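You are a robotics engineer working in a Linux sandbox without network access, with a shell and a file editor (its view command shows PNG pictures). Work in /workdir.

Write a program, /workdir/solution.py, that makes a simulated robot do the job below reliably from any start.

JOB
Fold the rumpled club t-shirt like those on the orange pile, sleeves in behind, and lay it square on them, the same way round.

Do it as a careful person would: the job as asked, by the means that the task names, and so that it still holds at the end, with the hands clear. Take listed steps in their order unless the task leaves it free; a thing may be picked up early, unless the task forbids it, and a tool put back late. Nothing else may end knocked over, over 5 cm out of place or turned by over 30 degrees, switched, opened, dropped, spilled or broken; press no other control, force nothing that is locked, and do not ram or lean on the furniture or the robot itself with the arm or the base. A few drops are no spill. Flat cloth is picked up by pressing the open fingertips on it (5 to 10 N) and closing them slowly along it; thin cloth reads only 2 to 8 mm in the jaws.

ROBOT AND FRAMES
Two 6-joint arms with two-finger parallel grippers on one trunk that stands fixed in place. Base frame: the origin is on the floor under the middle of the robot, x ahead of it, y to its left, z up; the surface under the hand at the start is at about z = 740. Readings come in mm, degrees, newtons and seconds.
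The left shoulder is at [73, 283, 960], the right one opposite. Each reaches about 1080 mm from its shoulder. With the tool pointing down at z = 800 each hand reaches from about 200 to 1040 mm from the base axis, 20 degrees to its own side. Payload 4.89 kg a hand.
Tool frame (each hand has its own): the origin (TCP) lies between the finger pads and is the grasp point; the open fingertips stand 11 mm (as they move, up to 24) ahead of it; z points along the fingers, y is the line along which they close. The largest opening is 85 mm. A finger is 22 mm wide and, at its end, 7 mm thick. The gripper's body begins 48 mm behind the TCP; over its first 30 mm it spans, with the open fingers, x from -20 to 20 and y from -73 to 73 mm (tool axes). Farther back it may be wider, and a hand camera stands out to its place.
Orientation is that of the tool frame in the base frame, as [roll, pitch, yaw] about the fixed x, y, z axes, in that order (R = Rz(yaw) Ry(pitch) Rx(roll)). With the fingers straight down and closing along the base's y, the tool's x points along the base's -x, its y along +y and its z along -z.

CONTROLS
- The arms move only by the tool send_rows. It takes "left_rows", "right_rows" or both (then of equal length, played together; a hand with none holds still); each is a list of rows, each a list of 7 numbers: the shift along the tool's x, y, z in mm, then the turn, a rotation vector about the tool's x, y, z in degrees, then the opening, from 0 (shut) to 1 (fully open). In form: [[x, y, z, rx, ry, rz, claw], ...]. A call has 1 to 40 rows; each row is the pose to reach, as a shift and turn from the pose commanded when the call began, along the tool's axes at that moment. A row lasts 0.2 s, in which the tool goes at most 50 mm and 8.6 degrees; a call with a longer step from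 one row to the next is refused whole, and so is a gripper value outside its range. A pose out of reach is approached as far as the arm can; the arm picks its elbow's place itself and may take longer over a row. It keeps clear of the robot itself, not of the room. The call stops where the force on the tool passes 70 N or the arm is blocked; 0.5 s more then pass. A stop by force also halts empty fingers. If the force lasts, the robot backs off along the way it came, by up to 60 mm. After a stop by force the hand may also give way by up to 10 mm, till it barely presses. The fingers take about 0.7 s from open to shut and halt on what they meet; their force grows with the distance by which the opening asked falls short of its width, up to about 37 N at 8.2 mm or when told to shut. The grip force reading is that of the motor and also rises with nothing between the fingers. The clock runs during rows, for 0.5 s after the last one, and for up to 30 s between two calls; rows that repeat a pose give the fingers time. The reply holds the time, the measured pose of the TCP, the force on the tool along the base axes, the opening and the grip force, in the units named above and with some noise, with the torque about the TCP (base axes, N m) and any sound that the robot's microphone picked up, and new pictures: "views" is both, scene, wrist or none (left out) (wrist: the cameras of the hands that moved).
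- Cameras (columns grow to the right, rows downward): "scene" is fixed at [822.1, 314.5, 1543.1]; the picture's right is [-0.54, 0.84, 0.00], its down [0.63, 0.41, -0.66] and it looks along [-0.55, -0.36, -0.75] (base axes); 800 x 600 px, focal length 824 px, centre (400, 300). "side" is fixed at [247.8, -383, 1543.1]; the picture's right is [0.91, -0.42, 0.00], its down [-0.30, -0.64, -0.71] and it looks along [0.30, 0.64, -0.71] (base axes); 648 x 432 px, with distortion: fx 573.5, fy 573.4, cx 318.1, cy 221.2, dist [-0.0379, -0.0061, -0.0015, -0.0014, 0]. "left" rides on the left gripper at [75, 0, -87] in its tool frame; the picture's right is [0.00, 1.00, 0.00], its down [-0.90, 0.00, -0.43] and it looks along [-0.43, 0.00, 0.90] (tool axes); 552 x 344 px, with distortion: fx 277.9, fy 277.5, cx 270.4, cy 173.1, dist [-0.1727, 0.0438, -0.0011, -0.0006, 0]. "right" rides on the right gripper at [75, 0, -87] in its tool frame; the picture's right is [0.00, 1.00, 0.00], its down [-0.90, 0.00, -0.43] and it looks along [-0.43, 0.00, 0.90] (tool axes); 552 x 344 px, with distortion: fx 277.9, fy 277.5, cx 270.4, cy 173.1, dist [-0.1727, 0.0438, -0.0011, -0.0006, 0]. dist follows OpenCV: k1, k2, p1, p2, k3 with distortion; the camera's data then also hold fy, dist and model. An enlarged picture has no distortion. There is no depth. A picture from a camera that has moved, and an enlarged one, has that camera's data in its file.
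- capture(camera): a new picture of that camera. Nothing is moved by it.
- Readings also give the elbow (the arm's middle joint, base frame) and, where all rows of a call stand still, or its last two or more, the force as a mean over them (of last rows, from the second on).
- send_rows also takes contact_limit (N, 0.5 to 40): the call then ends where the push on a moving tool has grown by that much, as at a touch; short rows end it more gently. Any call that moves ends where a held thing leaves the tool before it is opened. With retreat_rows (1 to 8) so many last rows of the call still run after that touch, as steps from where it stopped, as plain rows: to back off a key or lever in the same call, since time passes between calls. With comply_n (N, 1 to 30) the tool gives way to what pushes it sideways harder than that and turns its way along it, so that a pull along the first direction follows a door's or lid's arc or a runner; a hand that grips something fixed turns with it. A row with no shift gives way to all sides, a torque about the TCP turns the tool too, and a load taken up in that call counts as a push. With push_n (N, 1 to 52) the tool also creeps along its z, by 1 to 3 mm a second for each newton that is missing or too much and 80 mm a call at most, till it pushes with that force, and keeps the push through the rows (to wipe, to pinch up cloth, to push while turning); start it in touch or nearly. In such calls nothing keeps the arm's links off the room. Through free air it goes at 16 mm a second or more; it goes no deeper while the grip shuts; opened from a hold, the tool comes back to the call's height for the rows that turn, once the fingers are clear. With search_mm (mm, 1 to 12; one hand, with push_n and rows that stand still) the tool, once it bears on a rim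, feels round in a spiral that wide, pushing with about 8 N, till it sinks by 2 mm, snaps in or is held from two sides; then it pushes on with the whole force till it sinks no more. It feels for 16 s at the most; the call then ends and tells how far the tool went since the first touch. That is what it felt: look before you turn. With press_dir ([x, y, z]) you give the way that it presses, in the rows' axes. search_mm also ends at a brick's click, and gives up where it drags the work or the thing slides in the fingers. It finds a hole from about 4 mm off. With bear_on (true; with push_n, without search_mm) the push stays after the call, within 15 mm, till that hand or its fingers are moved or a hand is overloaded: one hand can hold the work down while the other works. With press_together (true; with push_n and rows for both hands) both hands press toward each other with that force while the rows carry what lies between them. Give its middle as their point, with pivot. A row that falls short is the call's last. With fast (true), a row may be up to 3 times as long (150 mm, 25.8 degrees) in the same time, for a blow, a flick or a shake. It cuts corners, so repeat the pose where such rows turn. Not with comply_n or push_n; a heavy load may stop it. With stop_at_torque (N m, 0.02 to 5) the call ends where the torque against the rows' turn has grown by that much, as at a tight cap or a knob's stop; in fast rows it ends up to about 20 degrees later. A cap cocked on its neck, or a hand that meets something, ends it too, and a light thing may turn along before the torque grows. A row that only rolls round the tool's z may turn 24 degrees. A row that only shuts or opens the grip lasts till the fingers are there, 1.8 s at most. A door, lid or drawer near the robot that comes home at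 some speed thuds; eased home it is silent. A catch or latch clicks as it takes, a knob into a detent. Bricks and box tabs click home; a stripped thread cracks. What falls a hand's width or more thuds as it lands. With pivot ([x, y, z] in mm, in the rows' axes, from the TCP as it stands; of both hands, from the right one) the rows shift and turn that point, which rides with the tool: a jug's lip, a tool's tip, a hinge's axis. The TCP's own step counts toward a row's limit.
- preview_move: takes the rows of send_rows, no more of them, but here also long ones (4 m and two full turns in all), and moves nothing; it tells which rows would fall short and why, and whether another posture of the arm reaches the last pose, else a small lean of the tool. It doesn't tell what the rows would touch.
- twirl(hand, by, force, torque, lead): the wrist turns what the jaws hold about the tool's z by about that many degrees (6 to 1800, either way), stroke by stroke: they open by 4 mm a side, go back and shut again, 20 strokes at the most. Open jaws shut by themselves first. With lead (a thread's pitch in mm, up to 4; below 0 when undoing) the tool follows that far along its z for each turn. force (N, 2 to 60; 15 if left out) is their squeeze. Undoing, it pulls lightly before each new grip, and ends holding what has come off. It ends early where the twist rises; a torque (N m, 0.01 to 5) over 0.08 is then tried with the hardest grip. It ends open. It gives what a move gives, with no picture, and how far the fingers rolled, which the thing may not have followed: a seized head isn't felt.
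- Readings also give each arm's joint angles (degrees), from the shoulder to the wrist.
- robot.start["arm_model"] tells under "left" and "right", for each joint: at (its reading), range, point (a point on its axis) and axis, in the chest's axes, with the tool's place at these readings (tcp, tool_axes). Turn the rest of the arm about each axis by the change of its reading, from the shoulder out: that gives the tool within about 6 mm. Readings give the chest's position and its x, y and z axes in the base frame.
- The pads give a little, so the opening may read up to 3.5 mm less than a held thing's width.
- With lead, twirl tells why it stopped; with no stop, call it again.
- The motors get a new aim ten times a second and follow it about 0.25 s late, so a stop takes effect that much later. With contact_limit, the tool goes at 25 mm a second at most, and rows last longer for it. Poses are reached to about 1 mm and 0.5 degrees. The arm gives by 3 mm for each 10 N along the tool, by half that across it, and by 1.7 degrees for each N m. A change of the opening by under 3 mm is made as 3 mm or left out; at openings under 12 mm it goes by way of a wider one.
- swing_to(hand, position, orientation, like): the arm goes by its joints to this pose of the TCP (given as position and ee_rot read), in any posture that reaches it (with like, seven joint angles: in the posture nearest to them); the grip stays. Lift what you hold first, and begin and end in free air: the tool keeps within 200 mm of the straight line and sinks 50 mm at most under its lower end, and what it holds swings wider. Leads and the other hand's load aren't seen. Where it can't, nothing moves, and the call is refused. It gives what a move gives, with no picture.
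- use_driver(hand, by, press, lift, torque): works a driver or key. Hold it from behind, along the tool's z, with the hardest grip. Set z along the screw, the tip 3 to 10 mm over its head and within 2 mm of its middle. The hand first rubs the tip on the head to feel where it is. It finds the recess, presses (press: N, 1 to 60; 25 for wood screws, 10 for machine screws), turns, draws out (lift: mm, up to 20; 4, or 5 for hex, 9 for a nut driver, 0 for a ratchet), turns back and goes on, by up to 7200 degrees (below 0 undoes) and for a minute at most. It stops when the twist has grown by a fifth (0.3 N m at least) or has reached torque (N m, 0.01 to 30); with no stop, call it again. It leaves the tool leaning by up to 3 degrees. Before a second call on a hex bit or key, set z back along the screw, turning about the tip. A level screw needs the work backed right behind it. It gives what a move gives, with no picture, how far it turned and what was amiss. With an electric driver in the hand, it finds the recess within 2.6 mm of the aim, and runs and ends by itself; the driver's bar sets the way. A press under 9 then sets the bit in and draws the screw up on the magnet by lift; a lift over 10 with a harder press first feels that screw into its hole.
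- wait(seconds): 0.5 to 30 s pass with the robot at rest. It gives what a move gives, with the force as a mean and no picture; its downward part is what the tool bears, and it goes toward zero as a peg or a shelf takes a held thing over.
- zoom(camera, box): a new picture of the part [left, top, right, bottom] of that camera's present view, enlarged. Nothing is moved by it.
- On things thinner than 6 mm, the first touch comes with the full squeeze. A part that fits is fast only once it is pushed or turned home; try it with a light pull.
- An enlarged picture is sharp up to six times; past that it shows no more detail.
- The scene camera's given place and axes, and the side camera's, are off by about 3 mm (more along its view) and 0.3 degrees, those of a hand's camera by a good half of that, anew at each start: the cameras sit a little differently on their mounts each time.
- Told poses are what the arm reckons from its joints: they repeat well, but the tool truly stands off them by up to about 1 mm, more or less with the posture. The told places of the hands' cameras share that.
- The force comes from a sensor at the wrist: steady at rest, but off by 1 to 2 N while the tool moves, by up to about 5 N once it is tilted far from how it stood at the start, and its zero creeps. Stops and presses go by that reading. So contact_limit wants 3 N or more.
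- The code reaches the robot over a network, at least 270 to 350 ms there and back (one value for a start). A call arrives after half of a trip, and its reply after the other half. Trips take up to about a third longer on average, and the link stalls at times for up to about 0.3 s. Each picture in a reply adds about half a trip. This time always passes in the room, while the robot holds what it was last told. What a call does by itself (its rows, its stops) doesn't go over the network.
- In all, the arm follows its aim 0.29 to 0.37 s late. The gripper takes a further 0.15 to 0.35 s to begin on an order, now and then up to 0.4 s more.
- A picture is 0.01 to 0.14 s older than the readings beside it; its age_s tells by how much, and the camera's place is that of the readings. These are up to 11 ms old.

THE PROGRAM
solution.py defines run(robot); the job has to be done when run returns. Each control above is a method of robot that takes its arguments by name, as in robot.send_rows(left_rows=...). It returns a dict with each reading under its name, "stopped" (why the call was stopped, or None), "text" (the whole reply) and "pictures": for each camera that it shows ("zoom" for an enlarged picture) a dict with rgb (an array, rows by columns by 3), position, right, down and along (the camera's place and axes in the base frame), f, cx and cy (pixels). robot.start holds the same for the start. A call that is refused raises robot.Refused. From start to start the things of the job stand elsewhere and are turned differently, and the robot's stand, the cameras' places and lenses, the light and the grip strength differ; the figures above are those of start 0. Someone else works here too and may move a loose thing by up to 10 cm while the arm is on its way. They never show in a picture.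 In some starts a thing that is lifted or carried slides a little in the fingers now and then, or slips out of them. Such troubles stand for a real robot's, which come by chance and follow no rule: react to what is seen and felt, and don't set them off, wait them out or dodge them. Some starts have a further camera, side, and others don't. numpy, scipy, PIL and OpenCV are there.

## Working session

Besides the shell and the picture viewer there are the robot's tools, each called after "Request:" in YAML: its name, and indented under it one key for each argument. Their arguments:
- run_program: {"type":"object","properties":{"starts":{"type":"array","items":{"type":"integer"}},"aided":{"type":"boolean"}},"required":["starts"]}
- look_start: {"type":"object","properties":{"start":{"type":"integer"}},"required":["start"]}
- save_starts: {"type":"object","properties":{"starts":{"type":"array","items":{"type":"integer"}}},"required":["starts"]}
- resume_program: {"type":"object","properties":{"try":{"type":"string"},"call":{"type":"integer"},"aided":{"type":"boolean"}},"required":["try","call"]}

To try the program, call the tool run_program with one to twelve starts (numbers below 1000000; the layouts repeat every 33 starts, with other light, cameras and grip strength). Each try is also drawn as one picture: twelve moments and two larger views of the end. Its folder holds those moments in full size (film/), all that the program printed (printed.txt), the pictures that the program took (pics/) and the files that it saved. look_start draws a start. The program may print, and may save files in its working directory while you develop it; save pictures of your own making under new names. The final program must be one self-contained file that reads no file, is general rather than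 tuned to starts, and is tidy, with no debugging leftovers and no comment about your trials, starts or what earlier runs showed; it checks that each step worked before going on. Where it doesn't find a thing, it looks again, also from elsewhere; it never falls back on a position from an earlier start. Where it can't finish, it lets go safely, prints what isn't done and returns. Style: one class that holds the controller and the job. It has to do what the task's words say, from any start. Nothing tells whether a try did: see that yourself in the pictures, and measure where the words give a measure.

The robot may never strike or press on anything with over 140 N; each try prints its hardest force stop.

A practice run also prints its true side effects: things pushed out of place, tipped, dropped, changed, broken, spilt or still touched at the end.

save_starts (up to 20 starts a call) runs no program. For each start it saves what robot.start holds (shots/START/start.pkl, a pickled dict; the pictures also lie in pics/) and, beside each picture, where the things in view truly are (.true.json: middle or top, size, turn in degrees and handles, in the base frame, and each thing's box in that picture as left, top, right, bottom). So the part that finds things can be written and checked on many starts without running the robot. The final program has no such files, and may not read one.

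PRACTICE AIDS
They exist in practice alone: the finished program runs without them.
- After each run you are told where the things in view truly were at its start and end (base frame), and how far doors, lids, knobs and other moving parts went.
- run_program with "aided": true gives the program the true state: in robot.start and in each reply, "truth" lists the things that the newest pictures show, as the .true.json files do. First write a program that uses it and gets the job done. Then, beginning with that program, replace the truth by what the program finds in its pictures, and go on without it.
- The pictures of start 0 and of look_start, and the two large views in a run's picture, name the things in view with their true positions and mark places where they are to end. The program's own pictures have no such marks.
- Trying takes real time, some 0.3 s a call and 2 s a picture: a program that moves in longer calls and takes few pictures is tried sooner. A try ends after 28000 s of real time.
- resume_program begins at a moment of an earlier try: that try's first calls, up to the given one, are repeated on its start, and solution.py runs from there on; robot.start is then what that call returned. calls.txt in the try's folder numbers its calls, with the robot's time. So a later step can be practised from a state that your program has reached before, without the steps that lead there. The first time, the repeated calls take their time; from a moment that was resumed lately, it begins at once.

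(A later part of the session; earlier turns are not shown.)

View /workdir/pics/a.png

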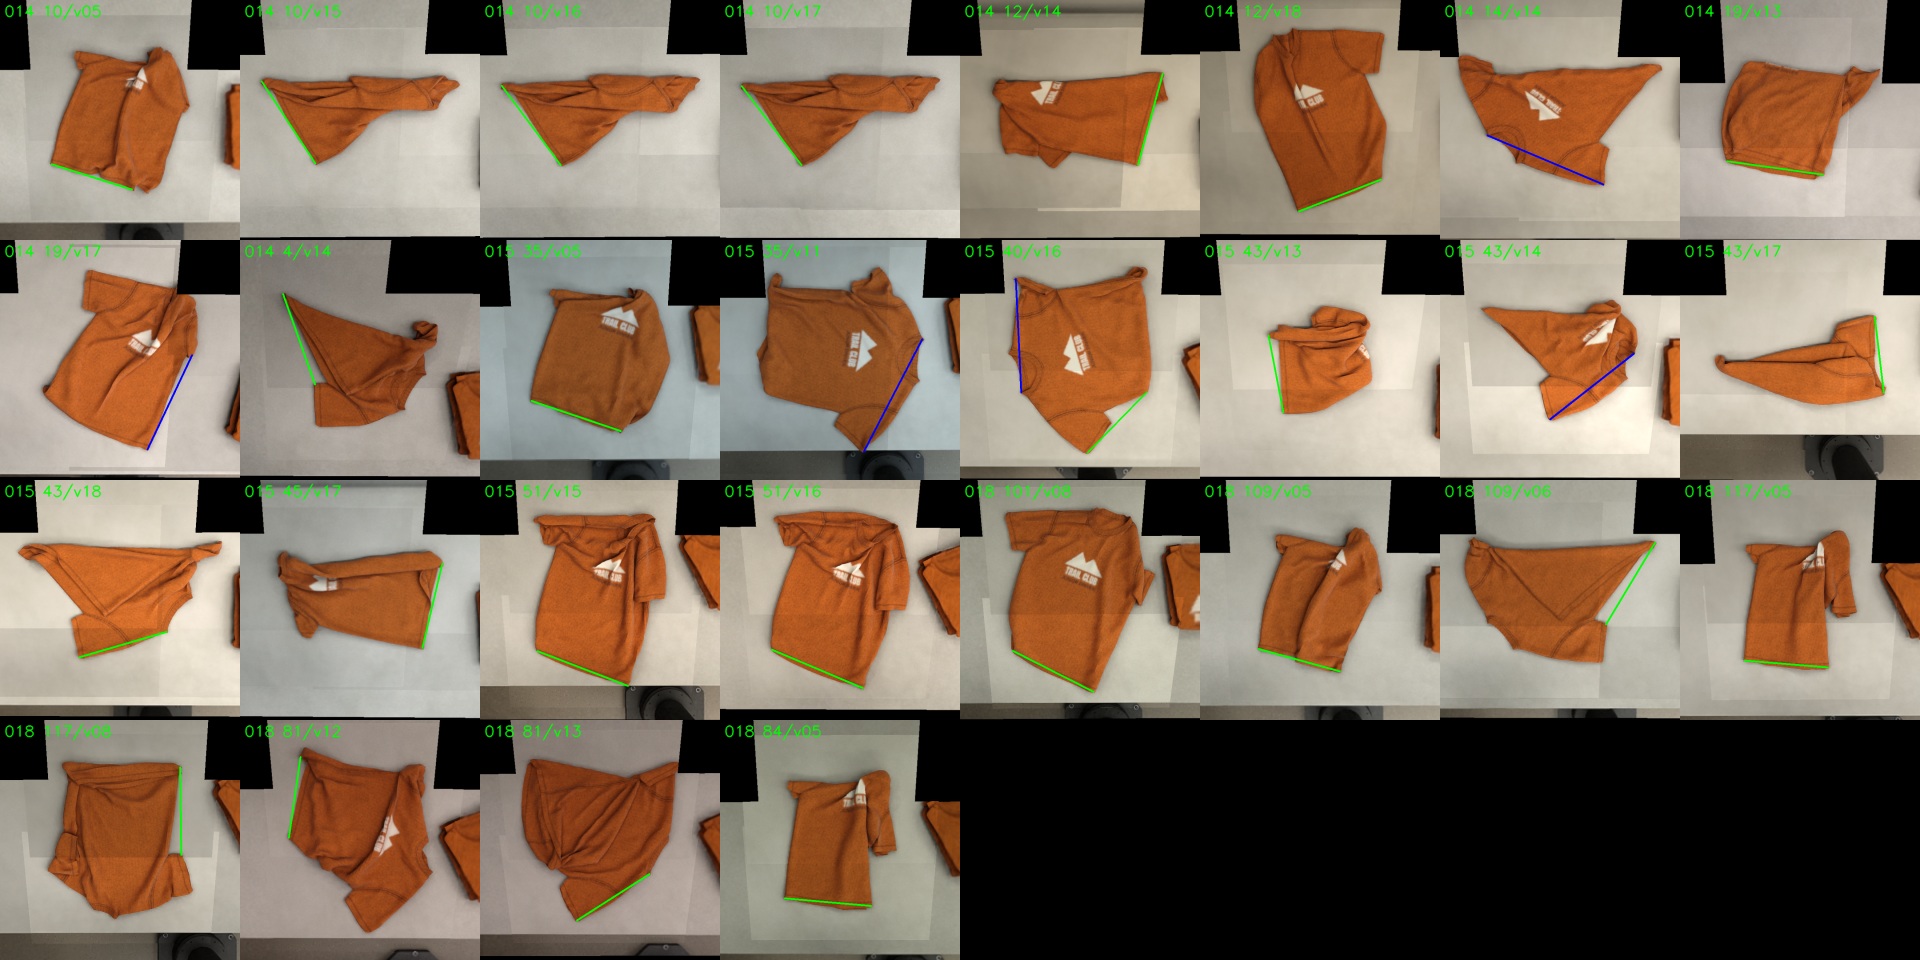

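```bash
cd /workdir/dev; ls; cat build.sh; cat devtail.py; wc -l main.py
```

```text
arms.py
base0.py
build.sh
devtail.py
e1.py
e2.py
e3.py
e4.py
e5.py
e6.py
e7.py
ev.sh
fit.py
fit2.py
fit3.py
fit4.py
fr.py
layouts.json
m0.txt
m1.py
m1.txt
m2.txt
m_0.txt
m_10.txt
m_15.txt
m_5.txt
main.py
main_v1.py
main_v2.py
main_v3.py
main_v4.py
main_v5.py
meas.py
mkvar.py
mock.py
pr.py
probe.pkl
probe.py
probe2.py
probe3.py
probe4.py
show.py
stereo.py
t1.py
t10.py
t2.py
t3.py
t4.py
t5.py
t6.py
t7.py
t8.py
t9.py
t_hem.py
tab.py
util.py
var.py
vs.py
#!/bin/bash
cat main.py devtail.py $1 > ../solution.py


class Dev(ShirtFolder):
    def __init__(self, robot):
        super().__init__(robot)
        self.logf = open("log.txt", "w")
        self.n = 0
        self.truth = {}
        self.events = []
        outer = self

        class Wrap:
            Refused = robot.Refused
            start = robot.start

            def send_rows(s, **k):
                outer.calls += 1
                return robot.send_rows(**k)

            def wait(s, **k):
                outer.calls += 1
                outer.ev("WAIT")
                return robot.wait(**k)

            def preview_move(s, **k):
                outer.calls += 1
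                r = robot.preview_move(**k)
                if "fall short" in r["text"]:
                    outer.log("   preview", r["text"].replace("\n", " ")[:260])
                return r

            def zoom(s, **k):
                outer.calls += 1
                r = robot.zoom(**k)
                tr = r.get("truth")
                if tr:
                    things = tr["things"] if isinstance(tr, dict) else tr
                    outer.truth = things
                return r
        self.calls = 0
        self.robot = Wrap()
        self.tag = None

    def log(self, *a):
        print(f"[{self.calls} {self.reading['t']:.0f}]", *a, file=self.logf, flush=True)

    def ev(self, *a):
        self.events.append(" ".join(map(str, a)))
        self.log("EVENT", *a)

    def play(self, rows, **options):
        try:
            super().play(rows, **options)
        finally:
            r = self.reading
            self.log("  play", len(next(iter(rows.values()))), options or "", (r.get("stopped") or "")[:60],
                     *[f"| {h[0]} {np.round(self.pose(h)[:6]).astype(int).tolist()} w{r[h + '_width']:.1f} g{r[h + '_gripper_force']:.0f} F{np.round(r[h + '_force']).astype(int).tolist()}" for h in rows])

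    def keep(self, view, tag, z=None):
        import pickle
        self.n += 1
        cv2.imwrite(f"v{self.n:02d}_{tag}.png", view.image[..., ::-1])
        pickle.dump(dict(corner=view.corner, eye=view.eye, seen=np.packbits(view.seen), shape=view.seen.shape, truth=self.truth, z=z,
                         pile=self.pile, frame=self.frame, near=self.near_edge, top=self.pile_top), open(f"v{self.n:02d}_{tag}.pkl", "wb"))

    def chart(self, hand, middle, z, region=None, half=520):
        self.last_view = super().chart(hand, middle, z, region, half)
        if self.tag:
            self.keep(self.last_view, self.tag, z)
        return self.last_view

    def brief(self):
        return [{k: v for k, v in t.items() if k not in ("box", "corners", "size", "tilt")} for t in self.truth]

    def follow_pile(self):
        super().follow_pile()
        box = self.pile
        self.log("pile", self.pile_bare, np.round(box.middle, 1), round(heading(box.axis), 1), round(box.length), round(box.width), box.print_area, round(self.pile_top, 1),
                 [(t["centre"], t.get("yaw")) for t in self.truth if t["name"].startswith("folded")])

    def measure_pile(self, middle):
        self.tag = "pile"
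        ok = super().measure_pile(middle)
        self.tag = None
        return ok

    def print_height(self, middle, z):
        h = super().print_height(middle, z)
        self.log("print height", h)
        return h

    def look(self):
        shirt = super().look()
        self.keep(self.last_view, "shirt")
        self.log("LOOK", self.n, shirt and (int(shirt.area), shirt.whole, shirt.logo), [t for t in self.brief() if not t["name"].startswith("folded")])
        if shirt:
            bodies = [b for b in (self.body(shirt, run) for run in self.straight_edges(shirt)) if b]
            b = min(bodies, key=lambda b: b.flaw, default=None)
            p = self.as_packet(shirt)
            self.log("  body", b and (round(float(b.flaw), 2), round(b.length), round(heading(b.axis)), bool(b.collar_out)), "packet", p and (round(p.length), round(p.width), round(p.sticks_out)),
                     "edge", round(shirt.outline.real.min() - self.near_edge))
        return shirt

    def lies_square(self):
        self.tag = "end"
        r = super().lies_square()
        self.tag = None
        self.ev("square", bool(r))
        self.log("END", r, self.brief())
        return r

    def hang_and_lay(self, length, widest, yaws=None, shake=False):
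        if yaws is None:
            self.ev("hem")
        super().hang_and_lay(length, widest, yaws, shake)

    def recover(self):
        import sys
        self.ev("TROUBLE", sys.exc_info()[1])
        super().recover()

    def advance(self):
        if len(self.events) >= MOST_EVENTS or sum(e.startswith("TROUBLE") for e in self.events) > 4:
            self.look()
            raise KeyboardInterrupt
        return super().advance()


def traced(name):
    def method(self, *a, **k):
        self.ev(name + ({-1: "_near", -1j: "_side"}[a[1]] if name == "toss" and len(a) > 1 else ""))
        return getattr(ShirtFolder, name)(self, *a, **k)
    setattr(Dev, name, method)


for _name in ("toss", "drag", "fold_flap", "fold_in_half", "stack", "draw_out", "lift_off"):
    traced(_name)
MOST_EVENTS = 20
KEYS = {0:(529,328),1:(590,268),2:(548,456),3:(607,138),4:(630,282),5:(526,192),6:(530,309),7:(542,321),8:(535,166),9:(502,451),10:(455,387),11:(536,164),12:(578,276),13:(590,251),14:(532,386),15:(456,469),16:(659,319),17:(601,428),18:(495,548),19:(622,249)}
Runner = Dev


def run(robot):
    p = robot.start["left_position"]
    d = Runner(robot)
    d.k = min(KEYS, key=lambda k: abs(KEYS[k][0]-p[0]) + abs(KEYS[k][1]-p[1]))
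    try:
        d.work()
    except KeyboardInterrupt:
        pass
    finally:
        print(d.k, " ".join(e.replace("spread_by_", "").replace("fold_", "") for e in d.events))
1082 main.py
```

```bash
cd /workdir/dev; sed -n 1,400p main.py
```

```text
"""Folds the rumpled t-shirt like those on the pile and lays it square on them.

Points and directions on the table are complex numbers, x + iy, in mm. A pose
is the array [x, y, z of the shut fingertips, yaw, lean x, lean y, opening]; the
lean is the way, and the angle in degrees, by which the hand is off the vertical.
"""
from contextlib import suppress
from itertools import islice, permutations, product
from types import SimpleNamespace

import cv2
import numpy as np
from scipy.ndimage import gaussian_filter1d, map_coordinates, maximum_filter1d
from scipy.spatial.transform import Rotation

HANDS = {"left": 1, "right": -1}
POINTING_DOWN = Rotation.from_euler("y", 180, degrees=True)
TABLE = 740.0
TRAVEL = 870.0           # height at which empty hands pass over everything
HANG = 1320.0            # height at which the shirt hangs clear of the table
OPEN = 85.0
TIP = 24.0               # TCP to the shut fingertips
WRIST = 266.0            # shut fingertips to the wrist
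WRIST_ASIDE, WRIST_AHEAD = 134.0, 100.0
WRIST_TURN = 165.0
ARM_RANGE = (105.0, 798.0)
MOST_LEAN = 35.0
HEM, LENGTH, SPAN = 335.0, 487.0, 540.0   # the shirt when it lies flat
HEM_TAPER = 2.0          # the folds lie this far inside the pile's edges, as they ease out later
SHOULDER_TAPERS = (25.0, 20.0)            # the same at the shoulder, for the first fold and the second
TIME_LIMIT = 1500.0


def turn(degrees):
    return np.exp(1j * np.radians(degrees))


def heading(direction):
    return np.degrees(np.angle(direction))


def unit(direction):
    return direction / abs(direction)


def make_pose(point, z, yaw, lean=0j, opening=0.0):
    return np.array([point.real, point.imag, z, yaw, lean.real, lean.imag, opening])


def point_of(pose):
    return pose[..., 0] + 1j * pose[..., 1]


def lean_of(pose):
    return pose[..., 4] + 1j * pose[..., 5]


class ShirtFolder:
    """The two arms' controller, the seeing, and the job.

    A step that goes wrong raises RuntimeError; the job then puts the cloth down,
    looks at it afresh and goes on from whatever state it is in.
    """

    def __init__(self, robot):
        self.robot = robot
        self.reading = robot.start
        chest = np.array(robot.start["chest position"], float)
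        self.shoulder = {h: chest + robot.start["arm_model"][h]["point"][0] for h in HANDS}
        self.opening = {h: min(OPEN, robot.start[h + "_width"]) for h in HANDS}
        self.empty_width = dict.fromkeys(HANDS, 0.0)
        self.rng = np.random.default_rng(0)
        self.lead, self.aid = HANDS     # the hand on the shirt's side, the hand on the pile's side
        self.pile = None
        self.pile_top = TABLE + 40
        self.pile_bare = False          # whether the last look showed the pile whole, with nothing on it
        self.near_edge = None
        self.far_wall = self.side_wall = np.inf
        self.whereabouts = None         # middle of the shirt, as last seen or laid
        self.frame = None               # hem's middle and way to the collar, once it lay flat
        self.last_held = []             # where the hands last set the cloth down
        self.tries = dict.fromkeys(("toss", "hem", "flap", "bite", "stack"), 0)
        self.troubles = 0               # steps in a row that went wrong

    # ------------------------------------------------------------------ arms

    @staticmethod
    def tool(poses):
        """TCP positions and rotations of an array of poses."""
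        zero = np.zeros(len(poses))
        rotation = (Rotation.from_rotvec(np.c_[-poses[:, 5], poses[:, 4], zero], degrees=True)
                    * Rotation.from_rotvec(np.c_[zero, zero, poses[:, 3]], degrees=True) * POINTING_DOWN)
        return poses[:, :3] - rotation.apply([0, 0, TIP]), rotation

    def from_base(self, hand, point):
        return point - complex(*self.shoulder[hand][:2])

    def arm_heading(self, hand, point):
        return heading(self.wrist(hand, point, 0, 0j)[0])

    def wrist_yaw(self, hand, point, yaw):
        """The yaw, give or take whole turns, that the wrist can take at this point."""
        ahead = self.arm_heading(hand, point)
        return ahead + heading(turn(yaw - ahead))

    def pose(self, hand):
        """The hand's pose as it is read."""
        rotation = Rotation.from_euler("xyz", self.reading[hand + "_ee_rot"], degrees=True)
        up = rotation.apply([0, 0, -1])
        tip = np.array(self.reading[hand + "_position"]) - TIP * up
        lean = turn(heading(complex(*up[:2]))) * np.degrees(np.arccos(min(up[2], 1.0)))
        upright = Rotation.from_rotvec([lean.imag, -lean.real, 0], degrees=True) * rotation
        yaw = (upright * POINTING_DOWN.inv()).as_rotvec(degrees=True)[2]
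        point = point_of(tip)
        return make_pose(point, tip[2], self.wrist_yaw(hand, point, yaw), lean, self.opening[hand])

    def wrist(self, hand, point, z, lean):
        """The heading of the arm's plane, and the forearm's end in that plane as out + i up."""
        angle = np.radians(abs(lean))
        up = np.sin(angle) * turn(heading(lean))
        flange = self.from_base(hand, point) + WRIST * up
        out = np.sqrt(np.maximum(abs(flange) ** 2 - WRIST_ASIDE ** 2, 0))
        plane = flange / (out - 1j * HANDS[hand] * WRIST_ASIDE)
        tilt = np.arctan2((up * plane.conj()).real, np.cos(angle))
        height = z - self.shoulder[hand][2] + WRIST * np.cos(angle)
        return plane, out + 1j * height - WRIST_AHEAD * np.exp(-1j * tilt)

    def leaned(self, hand, poses, way=None, slack=0.0):
        """The poses, each with the least added lean that brings it in reach; else None."""
        poses = np.array(poses, float, ndmin=2)
        point = point_of(poses)[:, None]
        extra = np.array(sorted(np.arange(-90, 90.5, 0.5), key=abs))
        lean = lean_of(poses)[:, None] + extra * (unit(self.from_base(hand, point)) if way is None else way)
        lean *= MOST_LEAN / np.maximum(abs(lean), MOST_LEAN)
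        wrist = self.wrist(hand, point, poses[:, 2:3], lean)[1]
        side = HANDS[self.lead]
        foremost = point.real + np.maximum(50, 70 + WRIST * np.radians(lean.real))
        outermost = side * point.imag + np.maximum(110, 70 + WRIST * np.radians(side * lean.imag))
        miss = np.max([ARM_RANGE[0] - wrist.real, 170 - abs(wrist), abs(wrist) - ARM_RANGE[1],
                       foremost - self.far_wall, outermost - self.side_wall], axis=0).clip(0)
        if miss.min(axis=1).max() > slack:
            return None
        lean = lean[np.arange(len(poses)), miss.argmin(axis=1)]
        ahead = self.arm_heading(hand, point[:, 0])
        poses[:, 3:6] = np.c_[poses[:, 3].clip(ahead - WRIST_TURN, ahead + WRIST_TURN), lean.real, lean.imag]
        return poses

    def reaches(self, paths, lean=MOST_LEAN):
        """Whether each hand gets to all poses of its path with no more than this lean."""
        reached = [self.leaned(hand, path) for hand, path in paths.items()]
        return all(poses is not None and abs(lean_of(poses)).max() < lean + 0.1 for poses in reached)

    def rows_along(self, paths, step=46.0, swing=7.8):
        """One pose a row for each hand, along straight legs through the paths' poses; None if out of reach."""
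        last = {hand: self.pose(hand) for hand in paths}
        rows = {hand: [last[hand]] for hand in paths}
        for goals in zip(*paths.values()):
            legs, cost = {}, np.full(40, 1e-6)
            for hand, goal in zip(paths, goals):
                leg = self.leaned(hand, np.linspace(last[hand], goal, 41)[1:], slack=10)
                if leg is None:
                    return None
                last[hand], legs[hand] = goal, np.vstack([rows[hand][-1], leg])
                position, rotation = self.tool(legs[hand])
                cost = np.max([cost, np.linalg.norm(np.diff(position, axis=0), axis=1) / step,
                               np.degrees((rotation[:-1].inv() * rotation[1:]).magnitude()) / swing], axis=0)
            spent = np.r_[0, np.cumsum(cost)]
            marks = np.linspace(0, spent[-1], int(np.ceil(spent[-1])) + 1)[1:]
            for hand, leg in legs.items():
                rows[hand].extend(np.transpose([np.interp(marks, spent, column) for column in leg.T]))
        return {hand: np.array(poses[1:]) for hand, poses in rows.items()}

    def as_call(self, rows):
        """Poses as the robot takes them: shifts and turns along the tools' present axes."""
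        call = {}
        for hand, poses in rows.items():
            position, rotation = self.tool(poses)
            origin, axes = self.tool(self.pose(hand)[None])
            back = axes[0].inv()
            turns = (back * rotation).as_rotvec(degrees=True)
            for before, now in zip(turns, turns[1:]):
                if np.linalg.norm(now - before) > 180:      # keep on the same way past half a turn
                    now *= 1 - 360 / np.linalg.norm(now)
            call[hand + "_rows"] = np.c_[back.apply(position - origin), turns, np.clip(poses[:, 6] / OPEN, 0, 1)].tolist()
        return call

    def preview(self, rows):
        """What the robot says it would make of the rows."""
        count = len(next(iter(rows.values())))
        picks = np.linspace(count - 1, 0, min(count, 40))[::-1].round().astype(int)
        return self.robot.preview_move(**self.as_call({hand: poses[picks] for hand, poses in rows.items()}))["text"]

    def can_follow(self, paths):
        """Whether the hands can go through their paths from where they are, clear of each other."""
        rows = self.reaches(paths) and self.rows_along(paths)
        return bool(rows) and "fall short" not in self.preview(rows)

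    def play(self, rows, **options):
        """Sends poses as rows and checks that the hands got there, or to the touch that was asked for."""
        for first in range(0, len(next(iter(rows.values()))), 40):
            part = {hand: np.array(poses[first:first + 40]) for hand, poses in rows.items()}
            try:
                self.reading = self.robot.send_rows(**self.as_call(part), **options)
            except (RuntimeError, self.robot.Refused):
                self.reading = self.robot.wait(seconds=0.5)     # a call that breaks off may still have moved the arms
            self.opening.update({hand: poses[-1, 6] for hand, poses in part.items()})
            stopped = self.reading.get("stopped")
            if stopped and "as much as was asked" in stopped:
                return
            if stopped:
                raise RuntimeError(stopped)
            for hand, poses in part.items():
                if np.linalg.norm(self.pose(hand)[:3] - poses[-1, :3]) > (40 if "push_n" in options else 16):
                    raise RuntimeError(f"the {hand} hand fell short")

    def move(self, paths, step=46.0, **options):
        """Moves the hands together, each through its list of poses, leaning apart if the arms would meet."""
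        for splay in (0, 10, 20, 32):
            splayed = {hand: np.add(path, make_pose(0j, 0, 0, 1j * HANDS[hand] * splay)) for hand, path in paths.items()}
            rows = self.rows_along(splayed, step, 22.0 if options.get("fast") else 7.8)
            if rows is None:
                raise RuntimeError("a hand cannot reach its goal")
            if "other arm" not in self.preview(rows):
                self.play(rows, **options)
                return
        raise RuntimeError("the arms would meet")

    def shifted(self, hand, shift=0j, rise=0.0, opening=None):
        pose = self.pose(hand)
        pose[:3] += shift.real, shift.imag, rise
        if opening is not None:
            pose[6] = opening
        return pose

    # ----------------------------------------------------------------- grips

    def thickness(self, hand):
        return self.reading[hand + "_width"] - self.empty_width[hand]

    def holds(self, hand):
        return self.opening[hand] == 0 and 0.3 < self.thickness(hand) < 20

    def check_hold(self, hands):
        for hand in hands:
            if not self.holds(hand):
                raise RuntimeError(f"the {hand} hand holds no cloth")

    @staticmethod
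    def grip(spot, sweep, width=40.0, lean=None, surface=TABLE):
        """A pinch: one finger stands at the spot, the other sweeps the cloth up to it.

        A surface above the table is the highest that the cloth may lie; the fingers feel for it from there.
        """
        return SimpleNamespace(spot=spot, sweep=sweep, width=width, surface=surface,
                               lean=-3 * sweep if lean is None else lean)

    def hand_fits(self, pose):
        """Whether fingers, knuckles and camera keep clear of the pile and the wall."""
        position, rotation = self.tool(pose[None])
        finger = pose[6] / 2
        parts = position + rotation[0].apply([[x * wide + ahead, y * across, z] for x in (-1, 1) for y in (-1, 1)
                                              for wide, ahead, across, z in ((11, 0, finger + 8, 18), (14, 0, finger + 24, -20),
                                                                             (20, 0, 73, -48), (20, 80, 25, -65))])
        low = (point_of(parts[parts[:, 2] < self.pile_top + 12]) - self.pile.middle) / self.pile.axis
        on_pile = (abs(low.real) < self.pile.length / 2 + 20) & (abs(low.imag) < self.pile.width / 2 + 20)
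        return parts[:, 0].max() < self.far_wall - 10 and (pose[2] > self.pile_top - 5 or not on_pile.any())

    def stance(self, hand, grip, camera_way=None):
        """The pose with the open fingertips pressed on the grip's place; None if there is none."""
        if camera_way is None:
            camera_way = -1 + 0.6j * HANDS[hand]
        ahead = self.arm_heading(hand, grip.spot)
        yaws = [self.wrist_yaw(hand, grip.spot, heading(grip.sweep) + quarter) for quarter in (90, -90)]
        yaw = min((y for y in yaws if abs(y - ahead) < WRIST_TURN - 10), key=lambda y: (turn(y) / camera_way).real)
        pose = make_pose(grip.spot - grip.sweep * grip.width / 2, grip.surface, yaw, grip.lean, grip.width)
        poses = self.leaned(hand, [pose, pose + make_pose(grip.sweep * grip.width / 2, 25, 0)], 1j * grip.sweep)
        if poses is None:
            return None
        pose[4:6] = max(poses[:, 4:6], key=np.linalg.norm)
        rotation = self.tool(pose[None])[1][0]
        finger = 57.15 * np.sqrt(1 - (grip.width / 114.3 - 0.092) ** 2) - 32.4 - TIP
        tips = rotation.apply([[x, y * (grip.width / 2 + 7), finger] for x in (-11, 11) for y in (-1, 1)])
        pose[2] -= tips[:, 2].min() + 1
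        return pose if self.hand_fits(pose) else None

    def stances(self, grips):
        """A stance for each hand, with the cameras turned apart; None if a hand has none."""
        middle = np.mean([grip.spot for grip in grips.values()])
        apart = len(grips) == 2 and abs(grips["left"].spot - middle) < 160
        stances = {hand: self.stance(hand, grip, grip.spot - middle if apart else None)
                   for hand, grip in grips.items()}
        return None if any(stance is None for stance in stances.values()) else stances

    def descents(self, stances, heights=(TRAVEL - TABLE, 0)):
        """Paths down to the stances, by way of these heights above them; an idle hand keeps aside."""
        return {hand: [self.drawn_in(hand, stances[hand] + make_pose(0j, height, 0)) if hand in stances
                       else self.parked(hand) for height in heights] for hand in HANDS}

    def can_pinch(self, grips):
        stances = self.stances(grips)
        return stances is not None and self.can_follow(self.descents(stances))

    def pinch(self, grips):
        """Pinches the cloth up with one hand or both."""
        stances = self.stances(grips)
        if stances is None:
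            raise RuntimeError("the cloth is out of reach")
        rise = max(grip.surface for grip in grips.values()) - TABLE
        self.move(self.descents(stances, [TRAVEL - TABLE]))
        self.move(self.descents(stances, [55]))
        self.play(self.rows_along({hand: path for hand, path in self.descents(stances, [28, 10, -rise]).items()
                                   if hand in grips}), contact_limit=8 if rise else 14)
        if any(self.pose(hand)[2] > stances[hand][2] + 20 for hand in grips):
            raise RuntimeError("a finger came down on something")
        closing = {}
        for hand, grip in grips.items():
            widths = np.r_[np.linspace(grip.width, 12, int(grip.width / 6))[1:], 0, 0, 0]
            ways = np.minimum(np.arange(len(widths)) * 6.0, grip.width) / 2
            closing[hand] = [self.shifted(hand, grip.sweep * way, 0, width) for way, width in zip(ways, widths)]
        self.play(closing, push_n=6)
        loose = [hand for hand in grips if self.reading[hand + "_gripper_force"] < 12]
        if loose:
            self.play({hand: [self.shifted(hand, opening=3.2), self.shifted(hand, opening=0)] for hand in loose})
        self.check_hold(grips)

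    def let_go(self, ways, opening=32.0):
        """Opens the hands and lifts each off, brushing the freed edge along its way."""
        self.last_held = [point_of(self.pose(hand)) for hand in ways]
        self.play({hand: [self.shifted(hand, 0j, 3, opening)] * 4 for hand in ways})
        paths = {}
        for hand, way in ways.items():
            off = self.drawn_in(hand, self.shifted(hand, 35 * way, 40))
            paths[hand] = [off, self.drawn_in(hand, make_pose(point_of(off), max(TRAVEL, off[2]), off[3], 0j, opening))]
        self.move(paths)

    def drawn_in(self, hand, pose):
        """The pose, shifted toward the hand's parking place as far as reach demands."""
        for point in np.linspace(point_of(pose), point_of(self.parked(hand)), 100):
            pose = make_pose(point, pose[2], pose[3], lean_of(pose), pose[6])
            if self.reaches({hand: [pose]}):
                break
        return pose

    def parked(self, hand):
        return make_pose(complex(*self.shoulder[hand][:2]) + 380, 1050, 0, 0j, OPEN)

    # ---------------------------------------------------------------- seeing

    def viewpoint(self, hand, target, height):
        """A pose from which the hand's camera looks down on the target, or toward it."""
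        for point in np.linspace(target, point_of(self.parked(hand)), 30):
            lean = 14 - np.degrees(np.arctan((target - point).real / (height + 100 - TABLE)))
            pose = make_pose(point + 30, height, 0, complex(lean), OPEN)
            reached = self.leaned(hand, pose)
            if reached is not None and abs(lean_of(reached[0]) - lean) < 1:
                break
        return pose

    def chart(self, hand, middle, z, region=None, half=520):
        """A map of the plane z at 1 mm a pixel, drawn from the hand's camera.

        With a region (points round it), that part is drawn from enlarged pictures.
        """
        lens = self.robot.start["pictures"][hand]
        rows, columns = lens["rgb"].shape[:2]
        corner = middle - half * (1 + 1j)
        view = SimpleNamespace(corner=corner, image=np.zeros((2 * half, 2 * half, 3), np.uint8),
                               seen=np.zeros((2 * half, 2 * half), bool))

        def draw(box):
            picture = self.robot.zoom(camera=hand, box=[int(v) for v in box])["pictures"]["zoom"]
            axes = np.array([picture["right"], picture["down"], picture["along"]], float)
            view.eye = np.array(picture["position"], float)
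            plane = np.c_[[0, 1, 0], [1, 0, 0], np.array([corner.real, corner.imag, z]) - view.eye]
            to_picture = np.array([[picture["f"], 0, picture["cx"]], [0, picture["f"], picture["cy"]], [0, 0, 1]])
            down, across = np.indices(picture["rgb"].shape[:2])
            down, across = (down - picture["cy"]) / picture["f"], (across - picture["cx"]) / picture["f"]
            past_fingers = ((down < 0.1) | (abs(across) < 0.32)) & (down < 0.5)
            layers = cv2.warpPerspective(np.dstack([picture["rgb"], 255 * past_fingers]).astype(np.uint8),
                                         to_picture @ axes @ plane, view.seen.shape,
                                         flags=cv2.INTER_LINEAR | cv2.WARP_INVERSE_MAP)
            fresh = layers[..., 3] == 255
            view.image[fresh], view.seen[fresh] = layers[..., :3][fresh], True
            return axes

        axes = draw([0, 0, columns, rows])
        if region is not None:
            rays = (np.c_[region.real, region.imag, np.full(len(region), z)] - view.eye) @ axes.T
            rays = rays[:, :2] / rays[:, 2:]
            pixels = lens["f"] * rays * (1 + lens["dist"][0] * np.minimum((rays ** 2).sum(1), 1))[:, None]
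            pixels += lens["cx"], lens["cy"]
            low, high = pixels.min(axis=0) - 12, pixels.max(axis=0) + 12
            size = np.array([columns, rows]) / 2.6
            counts = np.ceil((high - low) / (0.94 * size)).astype(int)
            for index in np.ndindex(*counts):
                start = low + (high - low) * (np.array(index) + 0.5) / counts - size / 2
                start = np.clip(start, 0, [columns, rows] - size)
                draw([*start, *(start + size)])
        red, green, blue = cv2.split(cv2.GaussianBlur(view.image.astype(np.float32), (0, 0), 1))
        view.orange = (blue < 0.45 * red) & (green < 0.72 * red) & (red > 30)
```

```bash
cd /workdir/dev; sed -n 400,760p main.py
```

```text
        view.orange = (blue < 0.45 * red) & (green < 0.72 * red) & (red > 30)
        return view

    @staticmethod
    def sample(view, layer, points):
        points = points - view.corner
        return map_coordinates(layer.astype(np.float32), [points.real, points.imag], order=1)

    def garments(self, view):
        """The orange patches of a map, largest first, each with its outline and its print."""
        solid = cv2.morphologyEx(view.orange.astype(np.uint8), cv2.MORPH_OPEN, np.ones((5, 5), np.uint8))
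        contours = cv2.findContours(solid, cv2.RETR_EXTERNAL, cv2.CHAIN_APPROX_NONE)[0]
        unseen = cv2.dilate((~view.seen).astype(np.uint8), np.ones((9, 9), np.uint8), borderValue=1)
        found = []
        for contour in sorted(contours, key=cv2.contourArea, reverse=True):
            if cv2.contourArea(contour) < 4000:
                break
            mask = cv2.drawContours(np.zeros_like(solid), [contour], -1, 1, cv2.FILLED) > 0
            red, green, _ = np.median(view.image[mask], axis=0)
            if green > 0.6 * red:
                continue
            white = point_of(np.argwhere(mask & ~view.orange & (view.image[..., 1] > 1.5 * green))) + view.corner
            line = gaussian_filter1d(contour[:, 0, ::-1].astype(float), 2, axis=0, mode="wrap")
            line = point_of(np.vstack([line, line[:1]])) + view.corner
            run = np.r_[0, np.cumsum(abs(np.diff(line)))]
            line = np.interp(np.arange(0, run[-1], 2), run, line)
            if (line.conj() * np.roll(line, -1)).imag.sum() < 0:
                line = line[::-1]
            found.append(SimpleNamespace(
                view=view, mask=mask, area=mask.sum(), outline=line, whole=not unseen[mask].any(),
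                middle=complex(line.real.min() + line.real.max(), line.imag.min() + line.imag.max()) / 2,
                inward=1j * unit(np.roll(line, -6) - np.roll(line, 6) + 1e-9),
                white=white, logo=white.mean() if len(white) > 600 else None))
        return found

    @staticmethod
    def edge(points, stations):
        """How far the outline goes along its second axis, at stations along its first."""
        near = abs(points.real - np.reshape(stations, (-1, 1))) < 2.5
        return np.where(near, points.imag, -1e3).max(axis=1)

    def fit_box(self, outline, axis):
        """Middle, axis, length and width of a folded garment that lies about along the axis."""
        middle = outline.mean()
        for _ in range(3):
            local = (outline - middle) / axis
            stations = np.linspace(0.7 * local.real.min(), 0.7 * local.real.max(), 25)
            left, right = self.edge(local, stations), -self.edge(local.conj(), stations)
            slope, offset = np.polyfit(stations, (left + right) / 2, 1)
            width = np.median(left - right)
            across = np.linspace(-0.35, 0.35, 25) * width
            front = np.percentile(self.edge(1j * local, across), 75)
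            back = -np.percentile(self.edge(-1j * local, across), 75)
            middle, axis = middle + axis * complex((front + back) / 2, offset), axis * unit(1 + 1j * slope)
        local = (outline - middle) / axis
        return SimpleNamespace(middle=middle, axis=axis, length=front - back, width=width,
                               sticks_out=max(abs(local.real).max() - (front - back) / 2,
                                              abs(local.imag).max() - width / 2))

    def as_packet(self, garment):
        """The garment's box, its axis toward the collar, if it is folded with the print up."""
        if garment.logo is None or not garment.whole or not 38000 < garment.area < 72000:
            return None
        angle = cv2.minAreaRect(np.c_[garment.outline.real, garment.outline.imag].astype(np.float32))[2]
        axes = turn(angle + np.arange(0, 360, 90))
        box = self.fit_box(garment.outline, axes[((garment.outline.mean() - garment.logo) / axes).real.argmax()])
        box.logo, box.print_area = garment.logo, len(garment.white)
        return box if garment.area > 0.88 * box.length * box.width and box.sticks_out < 30 else None

    @staticmethod
    def rim(box, margin=0.0):
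        """Points round a box."""
        corners = np.array([1 + 1j, -1 + 1j, -1 - 1j, 1 - 1j, 1 + 1j])
        points = np.interp(np.linspace(0, 4, 41), np.arange(5), corners)
        return box.middle + box.axis * (points.real * (box.length / 2 + margin)
                                        + 1j * points.imag * (box.width / 2 + margin))

    def see_pile(self, middle, z):
        """The orange patch with a print that lies about at the pile's place, or None."""
        view = self.chart(self.aid, middle, z, middle + 175 * turn(np.arange(0, 360, 45)), 330)
        patches = [g for g in self.garments(view) if g.logo is not None and abs(g.outline - middle).min() < 170]
        return min(patches, key=lambda g: abs(g.logo - middle), default=None)

    def follow_pile(self):
        """Finds the pile anew: by its outline if it lies free, else by its print."""
        patch = self.see_pile(self.pile.middle, self.pile_top)
        box = patch and self.as_packet(patch)
        self.pile_bare = bool(box) and max(abs(box.length - self.pile.length), abs(box.width - self.pile.width)) < 8
        if self.pile_bare:
            self.pile = box
        elif patch:
            logo = self.pile.logo
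            for reach in (160, 110, 80):
                white = patch.white[abs(patch.white - logo) < reach]
                logo = white.mean() if len(white) else logo
            if abs(len(white) / self.pile.print_area - 1) < 0.15 and abs(logo - self.pile.logo) > 25:
                self.pile.middle += logo - self.pile.logo
                self.pile.logo = logo

    def see_shirt(self, region=None):
        """The shirt on the table from where the leading hand stands, or None."""
        view = self.chart(self.lead, self.whereabouts, TABLE + 6, region)
        foot, eye = self.rim(self.pile, 10), point_of(view.eye)
        top = eye + (foot - eye) * (view.eye[2] - TABLE) / (view.eye[2] - self.pile_top)
        pile = np.r_[foot, top] - view.corner
        hidden = cv2.fillConvexPoly(np.zeros(view.seen.shape, np.uint8),
                                    cv2.convexHull(np.c_[pile.imag, pile.real].astype(np.int32)), 1)
        view.orange &= hidden == 0
        shirts = [g for g in self.garments(view) if g.middle.real > self.near_edge - 30]
        return shirts[0] if shirts and shirts[0].area > 9000 else None

    def look(self):
        """Raises both cameras, finds the pile anew and returns the shirt, or None."""
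        elsewhere = [self.place() + LENGTH / 2 + shift for shift in (0, 250j, -150j, 200)]
        shirt = None
        for attempt in range(6):
            side = HANDS[self.lead]
            over_shirt = self.viewpoint(self.lead, self.whereabouts, 1265)
            apart = max(0.0, 330 - side * (over_shirt[1] - self.pile.middle.imag))
            self.move({self.lead: [over_shirt],
                       self.aid: [self.viewpoint(self.aid, self.pile.middle - 1j * side * apart, 1130)]})
            if attempt == 0:
                self.follow_pile()
            shirt = self.see_shirt()
            if shirt is None and not elsewhere:
                return None
            if shirt is None:
                self.whereabouts = elsewhere.pop(0)
                continue
            centred = abs(shirt.middle - self.whereabouts) < (90 if shirt.whole else 20)
            self.whereabouts = shirt.middle
            if centred:
                break
        return shirt and self.see_shirt(shirt.outline)

    def table_edge(self, view, start, way, band):
        """How far the table's top goes from the start, along the way."""
        stations = np.arange(0, 760, 3.0)
        points = start + way * (stations[:, None] + 1j * band)
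        covered = cv2.dilate((view.orange | ~view.seen).astype(np.uint8), np.ones((41, 41), np.uint8))
        bare = self.sample(view, covered == 0, points) > 0.99
        colour = np.log(np.dstack([self.sample(view, cv2.blur(view.image[..., c], (3, 3)), points)
                                   for c in range(3)]) + 5)
        reached = 0.0
        for i in range(2, len(stations) - 2):
            usable = bare[i - 2] & bare[i + 2]
            if usable.sum() >= 8:
                reached = stations[i]
                if abs(np.median((colour[i + 2] - colour[i - 2])[usable], axis=0)).max() > 0.2:
                    return reached + 6
        return reached

    def survey(self):
        """Finds the pile, its height, the shirt and the table's edges."""
        self.play({hand: [self.shifted(hand, opening=0)] for hand in HANDS})
        self.empty_width = {hand: self.reading[hand + "_width"] for hand in HANDS}
        for spot in (470 + 260j, 640 + 200j, 470 + 420j, 700 + 380j):
            spots = {"left": spot, "right": spot.conjugate()}
            self.move({hand: [self.viewpoint(hand, spots[hand], 1275)] for hand in HANDS})
            seen = [g for hand in HANDS for g in self.garments(self.chart(hand, spots[hand] + 100, self.pile_top))]
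            printed = [g for g in seen if g.logo is not None]
            if not printed:
                continue
            pile = max(printed, key=lambda g: (self.as_packet(g) is not None, g.area))
            others = [g for g in seen if abs(g.middle - pile.middle) > 170 and g.middle.real > 200]
            if others:
                self.whereabouts = max(others, key=lambda g: g.area).middle
                self.lead, self.aid = sorted(HANDS, key=lambda h: HANDS[h] * (pile.middle - self.whereabouts).imag)
                if self.measure_pile(pile.middle):
                    break
        else:
            raise RuntimeError("the pile and the shirt were not both found")
        side = HANDS[self.lead]
        self.move({self.lead: [self.viewpoint(self.lead, 470 + 1j * (self.whereabouts.imag + side * 150), 1275)],
                   self.aid: [self.parked(self.aid)]})
        view = self.chart(self.lead, self.whereabouts, TABLE, half=800)
        band = np.arange(-200, 200, 8.0)
        self.near_edge = self.whereabouts.real - self.table_edge(view, self.whereabouts, -1, band)
        start = complex(self.near_edge + 230, self.whereabouts.imag)
        self.side_wall = side * start.imag + self.table_edge(view, start, 1j * side, band)
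        start = complex(self.near_edge + 420, start.imag)
        self.move({self.lead: [self.viewpoint(self.lead, start, 1240)]})
        self.far_wall = start.real + self.table_edge(self.chart(self.lead, start, TABLE, half=800), start, 1, band)

    def print_height(self, middle, z):
        """The height of a print near the plane z, by its shift between two views; ends right above it."""
        sights = []
        for shift in (-140, 0):
            self.move({self.aid: [self.viewpoint(self.aid, middle + shift, 1130)], self.lead: [self.parked(self.lead)]})
            patch = self.see_pile(middle, z)
            if patch is None:
                return None
            sights.append((patch.logo, (patch.logo - point_of(patch.view.eye)) / (patch.view.eye[2] - z)))
        (first, first_slope), (second, second_slope) = sights
        return z + ((first - second) / (first_slope - second_slope)).real

    def measure_pile(self, middle):
        top = self.print_height(middle, self.pile_top)
        if top is None or not TABLE + 15 < top < TABLE + 120:
            return False
        patch = self.see_pile(middle, top)
        self.pile, self.pile_top = patch and self.as_packet(patch), top
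        return self.pile is not None

    # ----------------------------------------------------- reading the cloth

    @staticmethod
    def corners(shirt, span=10):
        """Indices of the outline's convex corners, and how sharply it turns at each point."""
        line = shirt.outline
        bend = heading((np.roll(line, -span) - line) / (line - np.roll(line, span) + 1e-9))
        return np.flatnonzero((bend > 35) & (bend == maximum_filter1d(bend, 2 * span + 1, mode="wrap"))), bend

    def straight_edges(self, shirt, shortest=HEM - 60):
        """Runs of the outline, from corner to corner and well away from the print, that could be the hem."""
        corners, count = self.corners(shirt)[0], len(shirt.outline)
        for first in corners:
            for last in corners:
                run = (first + np.arange((last - first) % count + 1)) % count
                points = shirt.outline[run]
                chord = points[-1] - points[0]
                if shortest < abs(chord) < HEM + 35 and 2 * len(run) < 1.2 * abs(chord):
                    to_print = LENGTH if shirt.logo is None else ((shirt.logo - points[0]) / unit(chord)).imag
                    if abs(((points - points[0]) / unit(chord)).imag).max() < 50 and to_print > 205:
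                        yield run

    def body(self, shirt, run):
        """The shirt's frame if the run is its hem and the body lies spread behind it."""
        first, last = shirt.outline[run[[0, -1]]]
        origin, axis = (first + last) / 2, 1j * unit(last - first)
        stations = np.arange(25, 235, 10.0)
        for _ in range(2):
            local = (shirt.outline - origin) / axis
            left, right = self.edge(local, stations), -self.edge(local.conj(), stations)
            if (left - right).min() < HEM - 45 or (left - right).max() > HEM + 45:
                return None
            slope, offset = np.polyfit(stations, (left + right) / 2, 1)
            hem = -self.edge(-1j * local, np.arange(-140, 141, 20.0))
            origin, axis = origin + axis * complex(np.median(hem), offset), axis * unit(1 + 1j * slope)
        local = (shirt.outline - origin) / axis
        top = self.edge(1j * local, np.arange(-120, 121, 5.0))
        upper = local.imag[local.real > 0.55 * LENGTH]
        if len(upper) == 0 or local.real.min() < -40:
            return None
        peaks = np.array([10 + top[10:24].argmax(), 25 + top[25:39].argmax()])
        neck, shoulders = top[peaks], top[[3, -4]]
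        flaw = max((HEM - (left - right).min()) / 14, np.ptp(hem) / 22, (LENGTH - min(neck)) / 17,
                   (LENGTH - 30 - min(shoulders)) / 22, (SPAN / 2 - min(upper.max(), -upper.min())) / 80)
        collar_out = min(neck - shoulders) > 8
        if collar_out:
            axis *= unit(complex(neck.mean(), 120 - 5 * peaks.mean()))
        return SimpleNamespace(origin=origin, axis=axis, run=run, length=neck.mean(), flaw=flaw, collar_out=collar_out)

    def stitched_edge(self, shirt):
        """The run of the outline with the hem's stitches along it and smooth cloth behind."""
        view = shirt.view
        shade = np.log(view.image[..., :2].sum(axis=2) + 5.0)
        points = shirt.outline[:, None] + shirt.inward[:, None] * np.arange(90)
        band = gaussian_filter1d(gaussian_filter1d(self.sample(view, shade, points), 5, axis=0, mode="wrap"), 0.8)
        groove = (np.minimum(band[:, 4:18], band[:, 14:28]) - band[:, 9:23]).max(axis=1)
        stitched = np.clip((groove - 0.015) / 0.03, 0, 1)
        smooth = np.clip(1.6 - abs(band[:, 36:] - band[:, 30:-6]).max(axis=1) / 0.16, 0, 1)

        def merit(run):
            return stitched[run[8:-8]].mean() * (0.3 + 0.7 * smooth[run[12:-12]].mean())

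        for shortest in (HEM - 60, HEM - 130):
            run = max(self.straight_edges(shirt, shortest), key=merit, default=None)
            if run is not None and merit(run) > 0.5:
                return run
        return None

    # ------------------------------------------------------------- spreading

    def place(self, half=0.0, margin=40.0, back=0.0):
        """Where the collar goes so that the spread shirt, hem far, and the hands keep off the pile."""
        side, x = HANDS[self.lead], max(self.near_edge + 35, 300) - back
        rim = self.rim(self.pile, margin)
        room = np.maximum(np.interp(rim.real - x, [100, 200, 225], [SPAN / 2, 230, 180]), half + 20)
        y = max(60, (side * rim.imag + room).max())
        return complex(x, side * min(y, self.side_wall - SPAN / 2))

    @staticmethod
    def abreast(stops, half, yaws):
        """Paths for two hands side by side, through stops of (middle, z, way ahead, lean ahead)."""
        return {hand: [make_pose(middle + 1j * HANDS[hand] * way * half, z, yaw + heading(way), lean * way)
                       for middle, z, way, lean in stops] for hand, yaw in yaws.items()}

    def held_pair(self):
        """Middle, way ahead and half distance of the two hands, and their yaws against that way."""
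        left, right = self.pose("left"), self.pose("right")
        across = point_of(left) - point_of(right)
        way = unit(across) / 1j
        return (point_of(left + right) / 2, way, abs(across) / 2,
                {"left": left[3] - heading(way), "right": right[3] - heading(way)})

    @staticmethod
    def lay_stops(start, length):
        """The hands' way from hanging the cloth over the start to setting its held edge down."""
        return [(start - 85, TABLE + length + 50, 1, 10), (start + 10, TABLE + length - 35, 1, 10),
                (start + length - 35, TABLE + 30, 1, 10), (start + length, TABLE + 12, 1, 10)]

    def lay_start(self, length, half, yaws):
        """The start of the roomiest lay that both hands reach; None if there is none."""
        for margin, back in [(40, 0), (30, 0)] + [(22, back) for back in range(0, 200, 10)]:
            start = self.place(half, margin, back)
            if self.can_follow(self.abreast([(start, HANG, 1, 0)] + self.lay_stops(start, length), half, yaws)):
                return start
        return None

    def hang_and_lay(self, length, widest, yaws=None, shake=False):
        """Lifts what both hands hold, pulls it taut, and lays it out away from the robot."""
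        middle, way, half, held_yaws = self.held_pair()
        lift = self.abreast([(middle, TABLE + 110, way, 0)], half, held_yaws)
        yaws = yaws or held_yaws
        start = self.lay_start(length, half, yaws)
        if start is None:
            raise RuntimeError("there is no place in reach to lay the shirt out")
        hanging = [(start, HANG - 40, 1, 0)]
        up = self.abreast(hanging, half, yaws)
        self.move({hand: [self.drawn_in(hand, *lift[hand])] + up[hand] for hand in HANDS})
        self.check_hold(HANDS)
        self.move(self.abreast(hanging, max(half, widest / 2), yaws), contact_limit=3.5)
        half = self.held_pair()[2] - 3
        start = self.lay_start(length, half, yaws) or start
        if shake:
            self.move(self.abreast([(start, HANG - drop, 1, 0) for drop in (145, 0) * 3], half, yaws), 148, fast=True)
        self.move(self.abreast(self.lay_stops(start, length), half, yaws))
        self.check_hold(HANDS)
        self.whereabouts = start + length / 2
        self.let_go(dict.fromkeys(HANDS, 1))

    def tips(self, shirt):
        """Grips across the outline's outlying tips; each has the tip's place and its merit."""
        line, rim = shirt.outline, self.rim(self.pile)
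        corners, bend = self.corners(shirt, 16)
        chance = 0.15 if self.tries["toss"] else 0.0
        for index in corners:
            out = unit(line[index] - (line[index - 16] + line[(index + 16) % len(line)]) / 2)
            tip = line[index] - 20 * out
            if abs(tip - rim).min() > 45 and tip.real > self.near_edge + 35:
                grip = self.grip(tip + 26j * out, 1j * out, 52, 8 * out)
                grip.tip, grip.held_before = tip, any(abs(tip - held) < 110 for held in self.last_held)
                grip.merit = min(bend[index], 110) + 0.5 * abs(line[index] - line.mean())
                grip.merit *= self.rng.uniform(1 - chance, 1 + chance)
                yield grip

    def toss_choices(self, tips):
        """Grips for a toss, best first: two fresh tips about a hem apart, at the worst a single tip."""
        choices = [(tip.merit - 100 * tip.held_before - 2000, {hand: tip})
                   for tip in tips for hand in (self.lead, self.aid)]
        for left, right in permutations(tips, 2):
            across = left.tip - right.tip
            if abs(across) > 172 and unit(across).imag > -0.4:
                merit = left.merit + right.merit - 0.5 * abs(abs(across) - HEM) - 200 * (unit(across).imag < 0.25)
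                merit -= (0, 50, 1000)[left.held_before + right.held_before]
                choices.append((merit, {"left": left, "right": right}))
        return [grips for _, grips in sorted(choices, key=lambda choice: -choice[0])]

    def edge_choices(self, tips, way):
        """Grips on the two ends of the edge that faces this way, best first."""
```

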